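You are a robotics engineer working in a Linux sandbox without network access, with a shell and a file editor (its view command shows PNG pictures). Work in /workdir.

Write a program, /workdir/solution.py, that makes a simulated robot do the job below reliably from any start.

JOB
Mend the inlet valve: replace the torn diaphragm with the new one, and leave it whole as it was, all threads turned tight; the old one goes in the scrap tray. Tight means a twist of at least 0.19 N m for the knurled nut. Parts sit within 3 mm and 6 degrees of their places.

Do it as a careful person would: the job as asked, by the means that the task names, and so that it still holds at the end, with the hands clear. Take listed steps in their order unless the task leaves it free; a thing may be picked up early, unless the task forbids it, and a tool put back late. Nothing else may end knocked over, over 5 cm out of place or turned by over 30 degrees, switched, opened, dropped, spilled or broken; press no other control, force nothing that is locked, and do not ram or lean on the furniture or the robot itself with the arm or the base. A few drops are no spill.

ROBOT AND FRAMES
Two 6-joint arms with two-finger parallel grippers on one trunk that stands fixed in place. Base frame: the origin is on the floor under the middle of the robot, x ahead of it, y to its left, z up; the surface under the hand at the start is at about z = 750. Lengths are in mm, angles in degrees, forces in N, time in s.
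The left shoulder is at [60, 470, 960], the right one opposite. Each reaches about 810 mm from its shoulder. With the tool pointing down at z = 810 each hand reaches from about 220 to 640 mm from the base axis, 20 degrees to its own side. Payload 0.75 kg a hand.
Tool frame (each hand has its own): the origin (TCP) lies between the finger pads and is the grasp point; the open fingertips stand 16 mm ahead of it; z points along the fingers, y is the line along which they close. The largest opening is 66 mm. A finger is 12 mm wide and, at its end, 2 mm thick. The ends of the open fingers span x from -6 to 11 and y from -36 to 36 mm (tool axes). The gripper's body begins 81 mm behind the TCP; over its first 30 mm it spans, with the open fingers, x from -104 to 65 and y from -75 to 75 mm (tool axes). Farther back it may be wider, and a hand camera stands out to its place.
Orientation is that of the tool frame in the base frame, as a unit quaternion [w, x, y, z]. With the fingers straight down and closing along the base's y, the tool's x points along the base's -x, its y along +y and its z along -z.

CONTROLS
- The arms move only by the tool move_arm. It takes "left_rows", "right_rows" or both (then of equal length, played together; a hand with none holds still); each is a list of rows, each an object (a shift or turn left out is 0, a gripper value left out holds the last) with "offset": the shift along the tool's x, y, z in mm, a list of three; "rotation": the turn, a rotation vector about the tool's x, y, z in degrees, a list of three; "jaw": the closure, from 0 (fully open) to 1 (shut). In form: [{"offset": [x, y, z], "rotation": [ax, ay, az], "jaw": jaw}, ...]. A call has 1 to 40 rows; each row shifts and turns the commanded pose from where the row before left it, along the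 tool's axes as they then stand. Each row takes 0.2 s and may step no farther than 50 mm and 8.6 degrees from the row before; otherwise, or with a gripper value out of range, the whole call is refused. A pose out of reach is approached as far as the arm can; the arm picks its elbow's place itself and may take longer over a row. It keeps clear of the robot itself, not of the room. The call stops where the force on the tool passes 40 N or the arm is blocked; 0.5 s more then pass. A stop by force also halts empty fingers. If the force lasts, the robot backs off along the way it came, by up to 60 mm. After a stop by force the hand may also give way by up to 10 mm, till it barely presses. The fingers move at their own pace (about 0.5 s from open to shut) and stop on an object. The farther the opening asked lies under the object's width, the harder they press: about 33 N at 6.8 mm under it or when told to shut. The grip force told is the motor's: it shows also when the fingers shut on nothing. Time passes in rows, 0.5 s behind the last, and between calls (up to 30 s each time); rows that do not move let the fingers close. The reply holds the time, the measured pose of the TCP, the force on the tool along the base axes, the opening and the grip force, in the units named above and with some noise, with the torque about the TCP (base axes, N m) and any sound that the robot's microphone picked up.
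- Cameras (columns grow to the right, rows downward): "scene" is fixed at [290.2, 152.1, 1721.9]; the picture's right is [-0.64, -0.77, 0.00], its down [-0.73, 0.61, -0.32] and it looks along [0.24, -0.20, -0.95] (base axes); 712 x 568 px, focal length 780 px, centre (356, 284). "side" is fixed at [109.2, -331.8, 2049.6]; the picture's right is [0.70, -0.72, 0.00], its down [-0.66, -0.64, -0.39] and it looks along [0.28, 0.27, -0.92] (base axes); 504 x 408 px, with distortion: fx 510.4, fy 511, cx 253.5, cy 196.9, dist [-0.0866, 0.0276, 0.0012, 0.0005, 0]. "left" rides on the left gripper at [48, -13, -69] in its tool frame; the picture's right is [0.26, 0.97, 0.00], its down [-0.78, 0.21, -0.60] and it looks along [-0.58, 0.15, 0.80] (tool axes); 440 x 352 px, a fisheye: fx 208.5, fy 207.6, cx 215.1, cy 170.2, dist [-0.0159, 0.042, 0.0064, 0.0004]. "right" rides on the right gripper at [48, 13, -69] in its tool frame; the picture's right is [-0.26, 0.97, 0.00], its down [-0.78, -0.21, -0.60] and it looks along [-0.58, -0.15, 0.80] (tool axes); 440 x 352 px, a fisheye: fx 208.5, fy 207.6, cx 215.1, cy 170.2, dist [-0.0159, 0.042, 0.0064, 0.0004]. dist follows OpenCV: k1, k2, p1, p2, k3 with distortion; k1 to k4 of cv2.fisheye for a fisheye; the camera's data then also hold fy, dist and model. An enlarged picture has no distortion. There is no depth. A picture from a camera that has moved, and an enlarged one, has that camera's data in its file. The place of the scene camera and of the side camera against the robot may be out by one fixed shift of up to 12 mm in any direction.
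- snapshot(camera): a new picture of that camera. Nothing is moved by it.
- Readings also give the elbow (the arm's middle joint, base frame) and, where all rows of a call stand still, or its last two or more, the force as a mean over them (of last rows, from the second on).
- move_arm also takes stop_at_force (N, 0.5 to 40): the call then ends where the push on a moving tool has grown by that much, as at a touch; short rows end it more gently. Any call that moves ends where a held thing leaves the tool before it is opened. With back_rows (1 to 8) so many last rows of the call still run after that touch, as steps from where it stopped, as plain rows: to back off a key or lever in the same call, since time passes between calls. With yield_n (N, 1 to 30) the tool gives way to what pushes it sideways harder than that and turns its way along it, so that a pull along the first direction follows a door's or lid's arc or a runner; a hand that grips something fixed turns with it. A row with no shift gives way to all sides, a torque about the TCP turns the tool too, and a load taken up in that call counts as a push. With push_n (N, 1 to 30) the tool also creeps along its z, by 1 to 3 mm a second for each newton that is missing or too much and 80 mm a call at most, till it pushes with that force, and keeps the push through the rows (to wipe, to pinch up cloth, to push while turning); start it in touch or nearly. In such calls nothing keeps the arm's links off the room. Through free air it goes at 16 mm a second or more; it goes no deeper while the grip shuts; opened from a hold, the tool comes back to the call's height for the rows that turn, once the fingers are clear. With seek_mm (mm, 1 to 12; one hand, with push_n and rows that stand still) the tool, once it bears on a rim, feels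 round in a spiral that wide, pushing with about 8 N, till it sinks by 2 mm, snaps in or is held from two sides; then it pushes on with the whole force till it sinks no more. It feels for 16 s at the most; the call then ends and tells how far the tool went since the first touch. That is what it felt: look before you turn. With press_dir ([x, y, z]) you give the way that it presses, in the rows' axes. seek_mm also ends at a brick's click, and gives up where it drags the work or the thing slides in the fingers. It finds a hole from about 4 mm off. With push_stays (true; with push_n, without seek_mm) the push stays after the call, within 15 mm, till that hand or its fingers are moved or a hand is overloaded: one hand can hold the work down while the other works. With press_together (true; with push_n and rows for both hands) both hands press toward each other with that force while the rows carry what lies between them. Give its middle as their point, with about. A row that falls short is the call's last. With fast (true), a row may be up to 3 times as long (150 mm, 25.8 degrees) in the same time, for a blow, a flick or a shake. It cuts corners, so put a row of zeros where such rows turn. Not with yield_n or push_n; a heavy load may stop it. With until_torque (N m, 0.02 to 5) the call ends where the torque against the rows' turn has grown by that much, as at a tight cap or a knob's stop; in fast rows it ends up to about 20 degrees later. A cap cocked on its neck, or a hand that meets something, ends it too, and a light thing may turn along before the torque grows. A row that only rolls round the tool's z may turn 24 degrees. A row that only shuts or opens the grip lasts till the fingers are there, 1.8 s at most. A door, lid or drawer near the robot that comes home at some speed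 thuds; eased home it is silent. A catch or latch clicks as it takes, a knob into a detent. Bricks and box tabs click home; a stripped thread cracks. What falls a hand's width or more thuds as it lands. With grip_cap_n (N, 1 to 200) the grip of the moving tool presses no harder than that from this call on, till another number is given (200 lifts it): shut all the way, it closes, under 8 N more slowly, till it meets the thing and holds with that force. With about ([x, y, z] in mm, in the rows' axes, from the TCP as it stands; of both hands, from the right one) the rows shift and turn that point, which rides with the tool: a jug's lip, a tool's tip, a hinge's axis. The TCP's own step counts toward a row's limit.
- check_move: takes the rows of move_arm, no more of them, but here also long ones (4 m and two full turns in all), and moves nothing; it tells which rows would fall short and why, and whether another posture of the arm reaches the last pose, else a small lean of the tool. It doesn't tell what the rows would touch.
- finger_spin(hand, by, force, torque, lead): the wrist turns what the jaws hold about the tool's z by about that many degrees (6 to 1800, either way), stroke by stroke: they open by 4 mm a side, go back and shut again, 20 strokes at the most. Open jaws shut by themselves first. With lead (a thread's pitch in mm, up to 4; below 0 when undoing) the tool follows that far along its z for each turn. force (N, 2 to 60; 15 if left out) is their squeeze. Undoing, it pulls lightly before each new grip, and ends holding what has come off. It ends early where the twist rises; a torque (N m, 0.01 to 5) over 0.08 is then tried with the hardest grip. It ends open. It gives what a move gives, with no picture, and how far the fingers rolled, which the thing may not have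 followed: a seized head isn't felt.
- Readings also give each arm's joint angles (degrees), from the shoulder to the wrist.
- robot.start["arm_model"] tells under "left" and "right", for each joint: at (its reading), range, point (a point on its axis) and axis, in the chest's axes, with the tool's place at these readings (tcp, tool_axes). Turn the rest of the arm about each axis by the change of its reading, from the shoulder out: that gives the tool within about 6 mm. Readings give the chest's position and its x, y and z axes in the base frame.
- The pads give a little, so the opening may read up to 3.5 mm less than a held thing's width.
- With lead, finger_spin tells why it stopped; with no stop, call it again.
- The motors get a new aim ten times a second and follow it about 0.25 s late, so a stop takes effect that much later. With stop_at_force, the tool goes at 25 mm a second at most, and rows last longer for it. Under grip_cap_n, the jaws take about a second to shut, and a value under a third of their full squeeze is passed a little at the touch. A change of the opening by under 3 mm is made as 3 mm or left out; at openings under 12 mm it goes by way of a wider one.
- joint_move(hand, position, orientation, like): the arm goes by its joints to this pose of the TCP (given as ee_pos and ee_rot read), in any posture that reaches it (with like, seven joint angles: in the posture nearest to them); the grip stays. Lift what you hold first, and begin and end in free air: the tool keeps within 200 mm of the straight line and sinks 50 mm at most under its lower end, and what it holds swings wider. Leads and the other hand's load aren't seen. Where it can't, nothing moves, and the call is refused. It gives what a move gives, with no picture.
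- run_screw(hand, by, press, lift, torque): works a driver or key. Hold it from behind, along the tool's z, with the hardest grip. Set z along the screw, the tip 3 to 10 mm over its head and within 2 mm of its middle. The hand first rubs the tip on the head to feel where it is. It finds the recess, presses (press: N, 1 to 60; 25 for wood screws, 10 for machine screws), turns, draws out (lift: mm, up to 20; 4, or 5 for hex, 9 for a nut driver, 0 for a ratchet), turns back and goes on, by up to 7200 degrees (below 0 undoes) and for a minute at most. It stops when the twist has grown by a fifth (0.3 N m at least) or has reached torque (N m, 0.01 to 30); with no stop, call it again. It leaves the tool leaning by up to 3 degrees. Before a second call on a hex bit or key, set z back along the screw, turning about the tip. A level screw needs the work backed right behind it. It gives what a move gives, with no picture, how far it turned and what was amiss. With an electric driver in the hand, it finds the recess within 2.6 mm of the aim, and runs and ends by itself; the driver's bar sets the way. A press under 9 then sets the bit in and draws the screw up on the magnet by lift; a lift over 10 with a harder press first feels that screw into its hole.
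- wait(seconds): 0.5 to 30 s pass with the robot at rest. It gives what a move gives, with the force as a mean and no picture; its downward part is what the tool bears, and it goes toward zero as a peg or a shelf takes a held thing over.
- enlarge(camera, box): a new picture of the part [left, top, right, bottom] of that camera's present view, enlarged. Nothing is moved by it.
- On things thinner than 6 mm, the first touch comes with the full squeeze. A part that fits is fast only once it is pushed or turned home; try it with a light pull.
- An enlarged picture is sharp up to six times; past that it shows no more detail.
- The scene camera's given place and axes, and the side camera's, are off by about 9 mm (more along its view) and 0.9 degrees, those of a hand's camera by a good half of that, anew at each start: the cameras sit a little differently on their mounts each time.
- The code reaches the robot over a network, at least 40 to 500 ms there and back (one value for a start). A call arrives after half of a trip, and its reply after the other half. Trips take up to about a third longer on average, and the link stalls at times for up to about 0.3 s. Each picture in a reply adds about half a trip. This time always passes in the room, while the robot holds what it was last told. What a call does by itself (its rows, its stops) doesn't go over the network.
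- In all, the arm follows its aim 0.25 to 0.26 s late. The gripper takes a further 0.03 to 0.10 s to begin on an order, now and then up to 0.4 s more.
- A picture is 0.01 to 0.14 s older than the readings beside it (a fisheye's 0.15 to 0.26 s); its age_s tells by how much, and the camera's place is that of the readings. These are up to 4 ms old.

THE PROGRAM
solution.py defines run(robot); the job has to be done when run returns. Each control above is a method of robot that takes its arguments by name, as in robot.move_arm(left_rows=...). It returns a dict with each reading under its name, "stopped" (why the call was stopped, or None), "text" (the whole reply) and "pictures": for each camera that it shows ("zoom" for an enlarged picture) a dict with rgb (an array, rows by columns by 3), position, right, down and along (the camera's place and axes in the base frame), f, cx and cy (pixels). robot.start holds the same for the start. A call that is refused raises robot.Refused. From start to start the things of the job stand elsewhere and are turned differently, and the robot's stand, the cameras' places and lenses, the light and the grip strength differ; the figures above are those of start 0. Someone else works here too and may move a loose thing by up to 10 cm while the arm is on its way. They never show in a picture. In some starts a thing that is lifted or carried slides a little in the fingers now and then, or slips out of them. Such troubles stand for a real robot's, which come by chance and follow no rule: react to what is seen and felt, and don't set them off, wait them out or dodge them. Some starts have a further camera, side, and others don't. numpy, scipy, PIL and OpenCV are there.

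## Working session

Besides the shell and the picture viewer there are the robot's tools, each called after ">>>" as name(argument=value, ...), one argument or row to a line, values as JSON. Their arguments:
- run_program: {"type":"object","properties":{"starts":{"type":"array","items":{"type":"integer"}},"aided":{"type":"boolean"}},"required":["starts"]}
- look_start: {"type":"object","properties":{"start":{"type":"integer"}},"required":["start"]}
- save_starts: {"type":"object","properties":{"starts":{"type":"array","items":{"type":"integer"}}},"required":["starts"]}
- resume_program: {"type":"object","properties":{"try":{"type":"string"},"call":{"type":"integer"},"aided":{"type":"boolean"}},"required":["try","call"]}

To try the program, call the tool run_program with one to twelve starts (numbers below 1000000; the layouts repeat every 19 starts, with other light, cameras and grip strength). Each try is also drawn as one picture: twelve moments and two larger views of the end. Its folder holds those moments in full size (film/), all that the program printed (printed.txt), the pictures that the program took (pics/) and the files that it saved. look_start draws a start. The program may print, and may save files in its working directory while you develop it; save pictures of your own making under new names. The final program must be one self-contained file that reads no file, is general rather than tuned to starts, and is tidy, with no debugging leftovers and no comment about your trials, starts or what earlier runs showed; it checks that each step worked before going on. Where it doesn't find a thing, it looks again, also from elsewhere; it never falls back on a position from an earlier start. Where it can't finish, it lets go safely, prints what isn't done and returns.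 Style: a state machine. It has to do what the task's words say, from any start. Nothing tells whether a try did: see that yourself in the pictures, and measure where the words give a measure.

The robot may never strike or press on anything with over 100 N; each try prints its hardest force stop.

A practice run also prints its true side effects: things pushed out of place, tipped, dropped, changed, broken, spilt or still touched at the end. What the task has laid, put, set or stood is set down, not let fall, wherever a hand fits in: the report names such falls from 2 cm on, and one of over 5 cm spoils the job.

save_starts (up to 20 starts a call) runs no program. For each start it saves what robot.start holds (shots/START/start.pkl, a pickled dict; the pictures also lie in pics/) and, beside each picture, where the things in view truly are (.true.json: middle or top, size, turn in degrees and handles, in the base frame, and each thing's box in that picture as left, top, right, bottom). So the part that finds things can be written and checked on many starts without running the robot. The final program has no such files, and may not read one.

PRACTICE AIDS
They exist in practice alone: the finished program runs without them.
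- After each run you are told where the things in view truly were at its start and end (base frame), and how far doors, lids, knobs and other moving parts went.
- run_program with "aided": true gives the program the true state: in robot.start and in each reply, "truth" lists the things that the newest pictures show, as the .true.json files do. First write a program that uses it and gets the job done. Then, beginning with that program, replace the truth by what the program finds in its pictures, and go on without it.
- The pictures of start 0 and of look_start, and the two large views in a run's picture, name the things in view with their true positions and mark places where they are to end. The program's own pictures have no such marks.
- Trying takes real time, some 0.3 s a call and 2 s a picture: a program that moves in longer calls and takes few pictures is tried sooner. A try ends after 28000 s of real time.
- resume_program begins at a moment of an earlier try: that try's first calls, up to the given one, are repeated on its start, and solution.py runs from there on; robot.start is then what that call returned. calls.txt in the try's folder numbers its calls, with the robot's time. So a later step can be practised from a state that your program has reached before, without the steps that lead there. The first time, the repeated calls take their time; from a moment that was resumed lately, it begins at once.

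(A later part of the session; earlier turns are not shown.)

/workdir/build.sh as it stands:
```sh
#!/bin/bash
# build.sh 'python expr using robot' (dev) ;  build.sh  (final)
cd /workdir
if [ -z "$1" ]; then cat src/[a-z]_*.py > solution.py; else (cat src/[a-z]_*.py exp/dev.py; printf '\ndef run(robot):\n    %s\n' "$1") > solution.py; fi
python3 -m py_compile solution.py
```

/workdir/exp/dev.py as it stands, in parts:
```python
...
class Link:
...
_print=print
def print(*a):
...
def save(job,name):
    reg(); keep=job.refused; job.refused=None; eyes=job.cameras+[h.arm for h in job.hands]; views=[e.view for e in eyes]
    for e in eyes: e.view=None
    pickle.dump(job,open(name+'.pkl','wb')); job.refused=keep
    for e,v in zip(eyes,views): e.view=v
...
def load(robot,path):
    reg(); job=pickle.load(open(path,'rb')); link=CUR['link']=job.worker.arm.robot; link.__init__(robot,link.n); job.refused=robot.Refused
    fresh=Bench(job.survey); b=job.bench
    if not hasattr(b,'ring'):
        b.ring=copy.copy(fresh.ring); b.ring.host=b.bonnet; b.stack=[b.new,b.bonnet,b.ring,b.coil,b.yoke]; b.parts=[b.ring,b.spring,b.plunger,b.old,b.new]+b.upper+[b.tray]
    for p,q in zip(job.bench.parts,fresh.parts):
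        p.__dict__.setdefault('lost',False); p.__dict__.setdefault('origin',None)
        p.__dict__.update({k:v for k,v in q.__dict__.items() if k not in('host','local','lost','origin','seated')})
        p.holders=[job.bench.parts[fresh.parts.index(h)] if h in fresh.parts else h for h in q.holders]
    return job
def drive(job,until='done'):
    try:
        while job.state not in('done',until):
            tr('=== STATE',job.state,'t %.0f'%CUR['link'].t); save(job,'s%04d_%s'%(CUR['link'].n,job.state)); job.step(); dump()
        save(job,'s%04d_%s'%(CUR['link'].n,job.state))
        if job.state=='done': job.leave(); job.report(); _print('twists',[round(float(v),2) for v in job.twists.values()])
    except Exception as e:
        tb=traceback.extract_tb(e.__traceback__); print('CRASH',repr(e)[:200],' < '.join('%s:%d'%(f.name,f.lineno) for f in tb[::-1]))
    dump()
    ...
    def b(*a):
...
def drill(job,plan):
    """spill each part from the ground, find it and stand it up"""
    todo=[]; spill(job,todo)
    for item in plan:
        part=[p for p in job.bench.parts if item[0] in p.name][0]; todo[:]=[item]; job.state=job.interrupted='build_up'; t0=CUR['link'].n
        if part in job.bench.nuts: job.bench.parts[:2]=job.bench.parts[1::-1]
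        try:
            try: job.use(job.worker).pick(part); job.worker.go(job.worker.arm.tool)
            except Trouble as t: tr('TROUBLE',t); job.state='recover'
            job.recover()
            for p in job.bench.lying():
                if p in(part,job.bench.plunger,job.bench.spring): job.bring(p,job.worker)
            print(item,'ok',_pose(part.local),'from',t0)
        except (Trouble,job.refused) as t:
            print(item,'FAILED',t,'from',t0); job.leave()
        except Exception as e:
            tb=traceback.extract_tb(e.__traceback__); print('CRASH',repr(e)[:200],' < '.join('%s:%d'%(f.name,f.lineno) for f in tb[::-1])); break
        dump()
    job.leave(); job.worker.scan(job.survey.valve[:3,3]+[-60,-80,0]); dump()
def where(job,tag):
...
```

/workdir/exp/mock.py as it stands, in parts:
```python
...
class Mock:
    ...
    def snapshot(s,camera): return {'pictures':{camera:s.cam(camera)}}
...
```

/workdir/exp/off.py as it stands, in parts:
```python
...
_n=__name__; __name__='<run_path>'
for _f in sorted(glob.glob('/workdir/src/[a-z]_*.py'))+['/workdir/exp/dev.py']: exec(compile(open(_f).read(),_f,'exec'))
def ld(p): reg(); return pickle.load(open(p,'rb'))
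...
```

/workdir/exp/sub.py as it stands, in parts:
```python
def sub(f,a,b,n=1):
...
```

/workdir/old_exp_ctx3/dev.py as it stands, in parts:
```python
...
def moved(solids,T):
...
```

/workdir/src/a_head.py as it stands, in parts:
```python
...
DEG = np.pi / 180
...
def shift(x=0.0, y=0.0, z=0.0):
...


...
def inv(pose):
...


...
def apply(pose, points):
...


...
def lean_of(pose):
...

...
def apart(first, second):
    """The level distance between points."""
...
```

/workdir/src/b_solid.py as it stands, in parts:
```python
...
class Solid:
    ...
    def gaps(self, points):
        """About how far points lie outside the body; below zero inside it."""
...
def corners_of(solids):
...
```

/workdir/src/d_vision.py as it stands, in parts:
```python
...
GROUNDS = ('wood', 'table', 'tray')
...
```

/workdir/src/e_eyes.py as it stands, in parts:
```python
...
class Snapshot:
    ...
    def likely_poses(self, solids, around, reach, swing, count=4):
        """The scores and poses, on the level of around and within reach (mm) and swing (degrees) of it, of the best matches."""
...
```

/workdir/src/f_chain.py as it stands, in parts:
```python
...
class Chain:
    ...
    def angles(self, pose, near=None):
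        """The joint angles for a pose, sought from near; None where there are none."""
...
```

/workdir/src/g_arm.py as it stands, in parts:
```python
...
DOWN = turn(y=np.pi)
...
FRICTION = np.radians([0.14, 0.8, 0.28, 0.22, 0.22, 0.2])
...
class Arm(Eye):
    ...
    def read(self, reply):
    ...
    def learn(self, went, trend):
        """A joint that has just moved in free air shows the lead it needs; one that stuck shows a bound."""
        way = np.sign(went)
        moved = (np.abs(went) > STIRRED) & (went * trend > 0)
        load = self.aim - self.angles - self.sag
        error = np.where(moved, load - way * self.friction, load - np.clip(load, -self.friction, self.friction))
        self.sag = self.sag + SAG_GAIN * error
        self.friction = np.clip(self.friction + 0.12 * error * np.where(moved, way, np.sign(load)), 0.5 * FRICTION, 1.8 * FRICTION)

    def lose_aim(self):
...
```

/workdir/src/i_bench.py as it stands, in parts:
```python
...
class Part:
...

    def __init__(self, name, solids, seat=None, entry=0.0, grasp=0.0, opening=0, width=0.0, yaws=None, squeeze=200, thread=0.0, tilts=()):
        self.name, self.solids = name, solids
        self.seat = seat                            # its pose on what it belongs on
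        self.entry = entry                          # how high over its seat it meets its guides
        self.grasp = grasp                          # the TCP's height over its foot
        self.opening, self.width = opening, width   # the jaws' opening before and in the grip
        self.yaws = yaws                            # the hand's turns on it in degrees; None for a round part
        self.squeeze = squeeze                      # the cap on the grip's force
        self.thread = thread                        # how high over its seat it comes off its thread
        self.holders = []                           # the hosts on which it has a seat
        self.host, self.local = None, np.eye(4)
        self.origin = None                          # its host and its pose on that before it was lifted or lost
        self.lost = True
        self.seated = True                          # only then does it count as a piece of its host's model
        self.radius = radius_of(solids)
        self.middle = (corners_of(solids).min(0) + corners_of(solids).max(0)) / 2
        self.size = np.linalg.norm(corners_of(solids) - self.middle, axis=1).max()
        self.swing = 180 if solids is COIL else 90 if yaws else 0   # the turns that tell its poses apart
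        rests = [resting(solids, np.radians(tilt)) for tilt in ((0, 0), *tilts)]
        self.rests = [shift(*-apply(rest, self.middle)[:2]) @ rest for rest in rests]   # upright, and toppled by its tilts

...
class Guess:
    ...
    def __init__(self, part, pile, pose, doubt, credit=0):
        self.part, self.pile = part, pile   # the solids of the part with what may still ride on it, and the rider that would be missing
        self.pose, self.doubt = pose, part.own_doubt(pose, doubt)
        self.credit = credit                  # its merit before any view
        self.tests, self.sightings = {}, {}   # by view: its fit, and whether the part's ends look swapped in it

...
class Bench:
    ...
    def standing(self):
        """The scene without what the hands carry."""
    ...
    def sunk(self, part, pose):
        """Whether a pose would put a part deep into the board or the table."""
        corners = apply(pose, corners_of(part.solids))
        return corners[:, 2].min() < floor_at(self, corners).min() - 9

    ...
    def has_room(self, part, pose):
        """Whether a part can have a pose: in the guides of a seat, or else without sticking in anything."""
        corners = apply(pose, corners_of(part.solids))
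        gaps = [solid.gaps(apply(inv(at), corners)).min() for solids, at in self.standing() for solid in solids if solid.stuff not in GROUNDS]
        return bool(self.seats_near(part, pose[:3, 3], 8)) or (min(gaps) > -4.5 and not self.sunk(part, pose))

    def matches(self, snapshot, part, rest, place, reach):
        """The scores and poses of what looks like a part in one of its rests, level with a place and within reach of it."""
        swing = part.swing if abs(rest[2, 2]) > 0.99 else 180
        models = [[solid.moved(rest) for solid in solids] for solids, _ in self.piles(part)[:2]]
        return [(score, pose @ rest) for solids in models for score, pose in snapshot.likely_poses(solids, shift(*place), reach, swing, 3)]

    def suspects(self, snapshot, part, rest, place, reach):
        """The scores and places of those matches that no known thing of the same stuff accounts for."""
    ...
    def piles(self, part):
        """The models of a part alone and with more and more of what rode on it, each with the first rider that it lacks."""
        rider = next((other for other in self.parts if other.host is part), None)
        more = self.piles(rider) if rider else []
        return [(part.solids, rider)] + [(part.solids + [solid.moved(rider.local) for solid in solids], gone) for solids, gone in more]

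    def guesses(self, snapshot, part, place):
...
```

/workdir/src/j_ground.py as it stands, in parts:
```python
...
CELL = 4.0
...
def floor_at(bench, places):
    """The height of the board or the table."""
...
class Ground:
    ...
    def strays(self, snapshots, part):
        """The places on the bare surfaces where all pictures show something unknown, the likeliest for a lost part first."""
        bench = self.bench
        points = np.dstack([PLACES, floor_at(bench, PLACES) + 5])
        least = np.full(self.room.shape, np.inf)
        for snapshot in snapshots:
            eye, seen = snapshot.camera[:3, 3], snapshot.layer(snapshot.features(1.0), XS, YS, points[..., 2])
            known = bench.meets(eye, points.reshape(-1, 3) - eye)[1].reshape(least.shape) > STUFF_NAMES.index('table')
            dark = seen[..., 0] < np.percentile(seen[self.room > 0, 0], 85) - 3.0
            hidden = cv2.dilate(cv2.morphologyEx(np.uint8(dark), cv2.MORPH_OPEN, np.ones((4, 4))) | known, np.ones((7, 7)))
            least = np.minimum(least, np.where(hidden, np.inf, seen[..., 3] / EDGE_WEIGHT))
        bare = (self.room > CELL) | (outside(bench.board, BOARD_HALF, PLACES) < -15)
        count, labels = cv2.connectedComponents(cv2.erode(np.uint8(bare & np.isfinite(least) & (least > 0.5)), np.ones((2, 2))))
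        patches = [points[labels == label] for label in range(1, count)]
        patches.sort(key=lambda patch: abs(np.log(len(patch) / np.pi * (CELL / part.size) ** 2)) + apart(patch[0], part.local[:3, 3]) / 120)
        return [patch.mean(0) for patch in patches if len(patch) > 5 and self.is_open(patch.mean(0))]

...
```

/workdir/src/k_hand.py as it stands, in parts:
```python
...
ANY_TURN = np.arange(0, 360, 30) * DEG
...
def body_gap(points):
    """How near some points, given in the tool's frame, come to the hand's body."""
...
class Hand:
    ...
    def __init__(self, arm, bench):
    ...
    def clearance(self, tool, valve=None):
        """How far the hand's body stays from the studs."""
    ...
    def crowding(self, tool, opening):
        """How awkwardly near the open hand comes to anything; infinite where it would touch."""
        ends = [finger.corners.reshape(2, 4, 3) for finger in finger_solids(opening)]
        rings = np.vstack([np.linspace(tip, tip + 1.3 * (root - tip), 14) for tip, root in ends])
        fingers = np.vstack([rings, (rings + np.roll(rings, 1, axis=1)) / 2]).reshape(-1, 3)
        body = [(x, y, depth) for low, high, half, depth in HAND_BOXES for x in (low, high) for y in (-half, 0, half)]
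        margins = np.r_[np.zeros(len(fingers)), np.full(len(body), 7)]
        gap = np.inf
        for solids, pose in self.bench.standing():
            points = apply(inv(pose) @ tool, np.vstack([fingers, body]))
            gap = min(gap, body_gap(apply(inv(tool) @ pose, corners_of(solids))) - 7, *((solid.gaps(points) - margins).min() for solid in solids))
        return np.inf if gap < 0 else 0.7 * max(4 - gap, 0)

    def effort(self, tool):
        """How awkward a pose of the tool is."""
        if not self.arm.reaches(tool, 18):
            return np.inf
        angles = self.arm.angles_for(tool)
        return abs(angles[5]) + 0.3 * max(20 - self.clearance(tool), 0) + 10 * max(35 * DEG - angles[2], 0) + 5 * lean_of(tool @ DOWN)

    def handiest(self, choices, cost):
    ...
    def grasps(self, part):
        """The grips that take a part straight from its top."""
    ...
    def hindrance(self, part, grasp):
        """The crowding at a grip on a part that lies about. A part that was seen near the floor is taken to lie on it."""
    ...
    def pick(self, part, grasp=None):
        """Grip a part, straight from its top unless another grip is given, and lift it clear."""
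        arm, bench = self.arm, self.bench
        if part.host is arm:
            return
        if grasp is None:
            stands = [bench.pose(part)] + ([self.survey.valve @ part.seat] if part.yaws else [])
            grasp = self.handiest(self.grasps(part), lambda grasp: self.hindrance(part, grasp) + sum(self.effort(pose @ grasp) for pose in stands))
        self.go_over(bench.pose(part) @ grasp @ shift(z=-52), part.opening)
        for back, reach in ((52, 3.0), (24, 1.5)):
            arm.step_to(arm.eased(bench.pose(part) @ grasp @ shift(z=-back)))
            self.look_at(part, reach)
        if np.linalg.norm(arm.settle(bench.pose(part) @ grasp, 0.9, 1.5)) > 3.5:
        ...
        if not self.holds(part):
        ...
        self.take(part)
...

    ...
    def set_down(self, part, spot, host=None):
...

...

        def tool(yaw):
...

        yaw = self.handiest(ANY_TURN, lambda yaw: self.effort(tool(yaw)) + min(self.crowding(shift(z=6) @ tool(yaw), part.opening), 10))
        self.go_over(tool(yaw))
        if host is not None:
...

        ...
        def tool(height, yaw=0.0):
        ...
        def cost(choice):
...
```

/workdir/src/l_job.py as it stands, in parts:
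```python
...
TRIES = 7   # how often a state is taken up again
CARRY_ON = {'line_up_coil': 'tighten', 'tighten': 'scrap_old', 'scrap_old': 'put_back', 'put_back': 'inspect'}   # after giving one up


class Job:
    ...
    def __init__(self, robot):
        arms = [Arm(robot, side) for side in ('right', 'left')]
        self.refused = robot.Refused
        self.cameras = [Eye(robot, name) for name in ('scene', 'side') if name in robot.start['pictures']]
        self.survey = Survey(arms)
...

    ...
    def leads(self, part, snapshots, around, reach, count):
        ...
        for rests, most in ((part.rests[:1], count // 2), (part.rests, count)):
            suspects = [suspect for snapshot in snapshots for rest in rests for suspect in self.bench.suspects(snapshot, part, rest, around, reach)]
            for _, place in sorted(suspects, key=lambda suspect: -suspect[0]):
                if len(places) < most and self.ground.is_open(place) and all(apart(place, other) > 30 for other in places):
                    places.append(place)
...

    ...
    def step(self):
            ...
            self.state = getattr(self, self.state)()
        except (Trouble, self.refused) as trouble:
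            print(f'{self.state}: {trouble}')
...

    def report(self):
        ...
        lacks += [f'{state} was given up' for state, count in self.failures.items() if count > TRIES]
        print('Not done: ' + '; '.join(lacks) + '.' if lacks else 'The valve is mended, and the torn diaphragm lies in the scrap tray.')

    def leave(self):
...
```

```bash
cd /workdir && cat > /tmp/e.py <<'E'
exec(open('/workdir/exp/sub.py').read())
sub('src/g_arm.py','''        self.friction = np.clip(self.friction + 0.12 * error * np.where(moved, way, np.sign(load)), 0.5 * FRICTION, 1.8 * FRICTION)
''','''        more = 0.12 * error * np.where(moved, way, np.sign(load))
        self.friction = np.clip(self.friction + more, 0.5 * FRICTION, 1.8 * FRICTION)
''')
sub('src/i_bench.py','''    def __init__(self, name, solids, seat=None, entry=0.0, grasp=0.0, opening=0, width=0.0, yaws=None, squeeze=200, thread=0.0, tilts=()):
''','''    def __init__(self, name, solids, seat=None, entry=0.0, grasp=0.0, opening=0, width=0.0,
                 yaws=None, squeeze=200, thread=0.0, tilts=()):
''')
sub('src/i_bench.py','''        gaps = [solid.gaps(apply(inv(at), corners)).min() for solids, at in self.standing() for solid in solids if solid.stuff not in GROUNDS]
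''','''        gaps = [solid.gaps(apply(inv(at), corners)).min()
                for solids, at in self.standing() for solid in solids if solid.stuff not in GROUNDS]
''')
sub('src/i_bench.py','''        return [(score, pose @ rest) for solids in models for score, pose in snapshot.likely_poses(solids, shift(*place), reach, swing, 3)]
''','''        return [(score, pose @ rest) for solids in models
                for score, pose in snapshot.likely_poses(solids, shift(*place), reach, swing, 3)]
''')
sub('src/i_bench.py','''        more = self.piles(rider) if rider else []
        return [(part.solids, rider)] + [(part.solids + [solid.moved(rider.local) for solid in solids], gone) for solids, gone in more]
''','''        piles = [(part.solids, rider)]
        for solids, gone in self.piles(rider) if rider else []:
            piles.append((part.solids + [solid.moved(rider.local) for solid in solids], gone))
        return piles
''')
sub('src/i_bench.py','''        self.part, self.pile = part, pile   # the solids of the part with what may still ride on it, and the rider that would be missing
''','''        self.part, self.pile = part, pile     # its solids with what may still ride on it, and the rider that would be missing
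''')
sub('src/j_ground.py','''        patches.sort(key=lambda patch: abs(np.log(len(patch) / np.pi * (CELL / part.size) ** 2)) + apart(patch[0], part.local[:3, 3]) / 120)
''','''        cells = np.pi * (part.size / CELL) ** 2
        patches.sort(key=lambda patch: abs(np.log(len(patch) / cells)) + apart(patch[0], part.local[:3, 3]) / 120)
''')
sub('src/k_hand.py','''            gap = min(gap, body_gap(apply(inv(tool) @ pose, corners_of(solids))) - 7, *((solid.gaps(points) - margins).min() for solid in solids))
''','''            gap = min(gap, body_gap(apply(inv(tool) @ pose, corners_of(solids))) - 7,
                      *((solid.gaps(points) - margins).min() for solid in solids))
''')
sub('src/k_hand.py','''        return abs(angles[5]) + 0.3 * max(20 - self.clearance(tool), 0) + 10 * max(35 * DEG - angles[2], 0) + 5 * lean_of(tool @ DOWN)
''','''        stretch = max(35 * DEG - angles[2], 0)
        return abs(angles[5]) + 0.3 * max(20 - self.clearance(tool), 0) + 10 * stretch + 5 * lean_of(tool @ DOWN)
''')
sub('src/k_hand.py','''            grasp = self.handiest(self.grasps(part), lambda grasp: self.hindrance(part, grasp) + sum(self.effort(pose @ grasp) for pose in stands))
''','''            grasp = self.handiest(self.grasps(part),
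                                  lambda grip: self.hindrance(part, grip) + sum(self.effort(pose @ grip) for pose in stands))
''')
sub('src/k_hand.py','''        yaw = self.handiest(ANY_TURN, lambda yaw: self.effort(tool(yaw)) + min(self.crowding(shift(z=6) @ tool(yaw), part.opening), 10))
''','''        def cost(yaw):
            return self.effort(tool(yaw)) + min(self.crowding(shift(z=6) @ tool(yaw), part.opening), 10)

        yaw = self.handiest(ANY_TURN, cost)
''')
sub('src/l_job.py','''CARRY_ON = {'line_up_coil': 'tighten', 'tighten': 'scrap_old', 'scrap_old': 'put_back', 'put_back': 'inspect'}   # after giving one up
''','''# Where the job can still go on after a state is given up.
CARRY_ON = {'line_up_coil': 'tighten', 'tighten': 'scrap_old', 'scrap_old': 'put_back', 'put_back': 'inspect'}
''')
sub('src/l_job.py','''            suspects = [suspect for snapshot in snapshots for rest in rests for suspect in self.bench.suspects(snapshot, part, rest, around, reach)]
''','''            suspects = [suspect for snapshot in snapshots for rest in rests
                        for suspect in self.bench.suspects(snapshot, part, rest, around, reach)]
''')
sub('src/l_job.py','''        print('Not done: ' + '; '.join(lacks) + '.' if lacks else 'The valve is mended, and the torn diaphragm lies in the scrap tray.')
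''','''        if lacks:
            print('Not done: ' + '; '.join(lacks) + '.')
        else:
            twists = ' and '.join(f'{twist:.2f}' for twist in self.twists.values())
            print(f'The valve is mended, its nuts took {twists} N m, and the torn diaphragm lies in the scrap tray.')
''')
sub('src/l_job.py','''        self.refused = robot.Refused
''','''        self.setbacks = (Trouble, robot.Refused, ValueError, cv2.error)
''')
s=open('/workdir/src/l_job.py').read().replace('except (Trouble, self.refused) as','except self.setbacks as'); open('/workdir/src/l_job.py','w').write(s)
s=open('/workdir/exp/dev.py').read().replace('job.refused=robot.Refused','job.setbacks=(Trouble,robot.Refused)').replace('(Trouble,job.refused)','job.setbacks').replace('job.refused','job.setbacks').replace("; _print('twists',[round(float(v),2) for v in job.twists.values()])",""); open('/workdir/exp/dev.py','w').write(s)
E
python3 /tmp/e.py; ./build.sh "drive(begin(robot))"; python3 -W ignore exp/mock.py 0 7 2>&1 | tail -8
```

```text
move_plunger: the left arm does not reach far enough @780
move_plunger: the left arm does not reach far enough @890
move_plunger: the plunger does not come upright @1110
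move_plunger: the left arm does not reach far enough @1340
move_plunger: the left arm does not reach far enough @1486
move_plunger: the left arm does not reach far enough @1596
Not done: the new diaphragm is not fitted; the bonnet is not fitted; the spacer ring is not fitted; the coil is not fitted; the yoke is not fitted; the nuts are not tightened; the torn diaphragm is not in the scrap tray; move_plunger was given up. @1625
mock 7 t 2413 calls 1625
```

```bash
cd /workdir && cat exp/mock.py | cut -c1-220 | tail -32
```

```text
G['save']=G['_ov']=lambda *a:0; G['dump']=lambda:open('trace.txt','w').write('\n'.join(G['TRACE']))
G['Hand'].holds=lambda s,p:True
G['Hand'].spring_shows=lambda s:True; G['Hand'].sits=lambda s,p:p.judge_seat()
import glob,json
def truth(k):
    out={}
    for f in glob.glob(f'/workdir/shots/{k}/pics/*.true.json'):
        j=json.load(open(f))
        for t in j if isinstance(j,list) else j['things']:
            if 'centre' in t and 'yaw' in t: out[t['name']]=upright(*t['centre'][:2],759,t['yaw']*DEG)
    return out
def likely(s,solids,around,reach,swing,count=4):
    if solids[0].stuff not in('tray','blue','green'):
        yield .8+.01*np.random.rand(),around; return
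    n='scrap tray' if solids[0].stuff=='tray' else 'new diaphragm' if solids[0].stuff=='blue' else 'inlet valve body'
    yield .8,T[n]
G['Snapshot'].likely_poses=likely
G['find_board']=lambda sn,v:T['inlet valve parts board']
def ground(s,bench,sn):
    s.bench=bench; gaps=outside(bench.board,BOARD_HALF,PLACES); s.floor=bench.level-9*(gaps>0); s.spots={}
    s.room=np.minimum(np.abs(gaps),np.minimum(PLACES[...,0]-200,640-PLACES[...,0]))
G['Ground'].__init__=ground
_r=Mock.reply
def reply(s,**k):
    r=_r(s,**k)
    for h in s.q:
        r[h+'_moment']=np.array([0,0,.35])
        if s.op[h]==0: r[h+'_opening']=55.
    return r
Mock.reply=reply
for k in sys.argv[1:] or [4]:
    T=truth(k); M=Mock(k); G['TRACE'].clear(); G['run'](M); _print('mock',k,'t %.0f'%M.t,'calls',G['CUR']['link'].n)
```

```bash
cd /workdir && head -30 exp/mock.py | cut -c1-200; f=$(ls -t trace.txt /tmp/*/trace.txt /tmp/trace.txt 2>/dev/null | head -1); echo $f; grep -n "PRINT" $f | head -4; awk '/STATE check_spring/{p=1} p{print; n++} n>24{exit}' $f | cut -c1-120
```

```text
# dry test of solution.py: perfect arms, fits return their guess.  python3 exp/mock.py [start]
import sys,pickle,os,numpy as np
os.makedirs('/tmp/mock',exist_ok=True); os.chdir('/tmp/mock')
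G={'__name__':'<run_path>'}; exec(compile(open('/workdir/solution.py').read(),'solution.py','exec'),G); _print=print; globals().update({k:v for k,v in G.items() if not k.startswith('__') and k!='_prin
class Mock:
    class Refused(Exception): pass
    def __init__(s,k):
        s.start=pickle.load(open(f'/workdir/shots/{k}/start.pkl','rb')); s.arms={h:Arm(s,h) for h in('left','right')}; s.q={h:a.angles for h,a in s.arms.items()}; s.op={h:66. for h in s.q}; s.t=0; s.a
    def reply(s,**k):
        r=dict(t=s.t,stopped=None,text='',truth=[],**k)
        for h,q in s.q.items():
            q=q-np.radians([0,-.6,-.2,0,0,0]); q=s.a[h]=np.clip(s.a[h],q-FRICTION,q+FRICTION)
            p=s.arms[h].chain.pose(q); x,y,z,w=Rotation.from_matrix(p[:3,:3]).as_quat()
            r.update({h+'_ee_pos':p[:3,3],h+'_ee_rot':[w,x,y,z],h+'_joint angles':np.insert(np.degrees(q),2,0),h+'_opening':s.op[h],h+'_wrist_force':np.zeros(3),h+'_moment':np.zeros(3),h+'_grip_force'
        return r
    def move_arm(s,**k):
        for h in s.q:
            rows=k.get(h+'_rows',[]); assert len(rows)<=40; s.t+=len(rows)*.2+.35
            for r in rows:
                o,t=np.array(r.get('offset',[0,0,0.])),np.radians(r.get('rotation',[0,0,0.])); ch=s.arms[h].chain
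                assert np.linalg.norm(o)<=50 and np.linalg.norm(t)<=(8.6 if t[:2].any() else 24)*DEG,r
                q=ch.angles(ch.pose(s.q[h])@from_vector(np.r_[o,t]),s.q[h]); assert q is not None,'reach'; s.q[h]=q
                if 'jaw' in r: s.op[h]=66*(1-r['jaw'])
        return s.reply()
    def joint_move(s,hand,like,**k): s.q[hand]=np.radians(np.delete(like,2)); s.t+=.9; return s.reply()
    def wait(s,seconds): return s.reply()
    def cam(s,c):
        if c not in s.q: return dict(s.start['pictures'][c])
        p=s.arms[c].chain.pose(s.a[c])@s.arms[c].mount
        return {**s.start['pictures'][c],'position':p[:3,3],'right':p[:3,0],'down':p[:3,1],'along':p[:3,2]}
/tmp/mock/trace.txt
347: 531 PRINT move_plunger: the left arm does not reach far enough
431: 651 PRINT move_plunger: the left arm does not reach far enough
515: 780 PRINT move_plunger: the left arm does not reach far enough
591: 890 PRINT move_plunger: the left arm does not reach far enough
 471 === STATE check_spring t 720
 474   see#305 l valve 0.91 n200 [0. 0. 0. 0. 0. 0.]
 475 === STATE move_plunger t 724
 478   see#306 l new diaphragm 0.91 n200 [0. 0. 0. 0. 0. 0.]
 478   pinch right 0.0 lean 0 slant 0
 478   pinch left inf False
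 478   spot new diaphragm [292.  32. 750.]
 480 PICK right new diaphragm t 735
 484   see#307 r new diaphragm 0.91 n200 [0. 0. 0. 0. 0. 0.]
 486   see#308 r new diaphragm 0.91 n200 [0. 0. 0. 0. 0. 0.]
 487   settle [ 0.1 -0.1  0. ]
 488   jaw 0 55.0
 491   see#309 r new diaphragm@hand 0.91 n200 [0. 0. 0. 0. 0. 0.]
 491 SET_DOWN right new diaphragm t 749
 496   see#310 r new diaphragm@hand 0.91 n200 [0. 0. 0. 0. 0. 0.]
 497   settle [-0. -0.  0.]
 499   sink left -0.0 [-0. -0.] F 0.0
 500   sink left 0.1 [0.1 0.1] F 0.0
 501   sink left 0.3 [0.1 0.3] F 0.0
 502   sink left -0.0 [-0. -0.] F 0.0
 504   jaw 30 30.000000000000004
 506   see#311 r new diaphragm 0.91 n200 [0. 0. 0. 0. 0. 0.]
 507   see#312 r new diaphragm 0.91 n200 [0. 0. 0. 0. 0. 0.]
 507 EXAMINE right new diaphragm t 768
 512   exam#24 180/0.91/L0; 180/0.91/L119
```

```bash
cd /workdir && sed -i "s/r\[h+'_moment'\]=np.array(\[0,0,.35\])/r[h+'_moment']=np.array([0,0,.35]); r[h+'_wrist_force']=np.array([0,0,11.])/" exp/mock.py && python3 -W ignore exp/mock.py 0 7 2>&1 | tail -8; cat > /tmp/a.py <<'E'
exec(open('/workdir/exp/off.py').read())
v=[]
for f in sorted(glob.glob('/workdir/runs/046*/s*_build_up.pkl')+glob.glob('/workdir/runs/050*/s*_build_up.pkl')+glob.glob('/workdir/runs/050*/s*_put_back.pkl')+glob.glob('/workdir/runs/046*/s*_put_back.pkl')):
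    try: b=ld(f).bench
    except Exception as e: continue
    for p in b.parts:
        if p.host in(None,b.tray) and not p.lost:
            c=apply(b.pose(p),corners_of(p.solids)); v.append((round(c[:,2].min()-floor_at(b,c).min(),1),p.name,f.split('/')[3]))
v.sort(); _print(len(v),v[:6])
E
python3 -W ignore /tmp/a.py
```

```text
The valve is mended, its nuts took 0.35 and 0.35 N m, and the torn diaphragm lies in the scrap tray. @792
mock 0 t 1165 calls 792
The valve is mended, its nuts took 0.35 and 0.35 N m, and the torn diaphragm lies in the scrap tray. @784
mock 7 t 1154 calls 784
252 [(np.float64(-6.5), 'scrap tray', '050_start131'), (np.float64(-4.7), 'scrap tray', '050_start131'), (np.float64(-4.0), 'scrap tray', '046_start115'), (np.float64(-3.6), 'scrap tray', '050_start126'), (np.float64(-3.4), 'scrap tray', '050_start124'), (np.float64(-3.0), 'scrap tray', '050_start122')]
```

```bash
cd /workdir && sed -i 's/floor_at(self, corners).min() - 9/floor_at(self, corners).min() - 11/' src/i_bench.py && ./build.sh && tail -8 solution.py && cp solution.py final_058.py
```

```text
def run(robot):
    job = Job(robot)
    while job.state != 'done':
        job.step()
    job.leave()
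    job.report()
```

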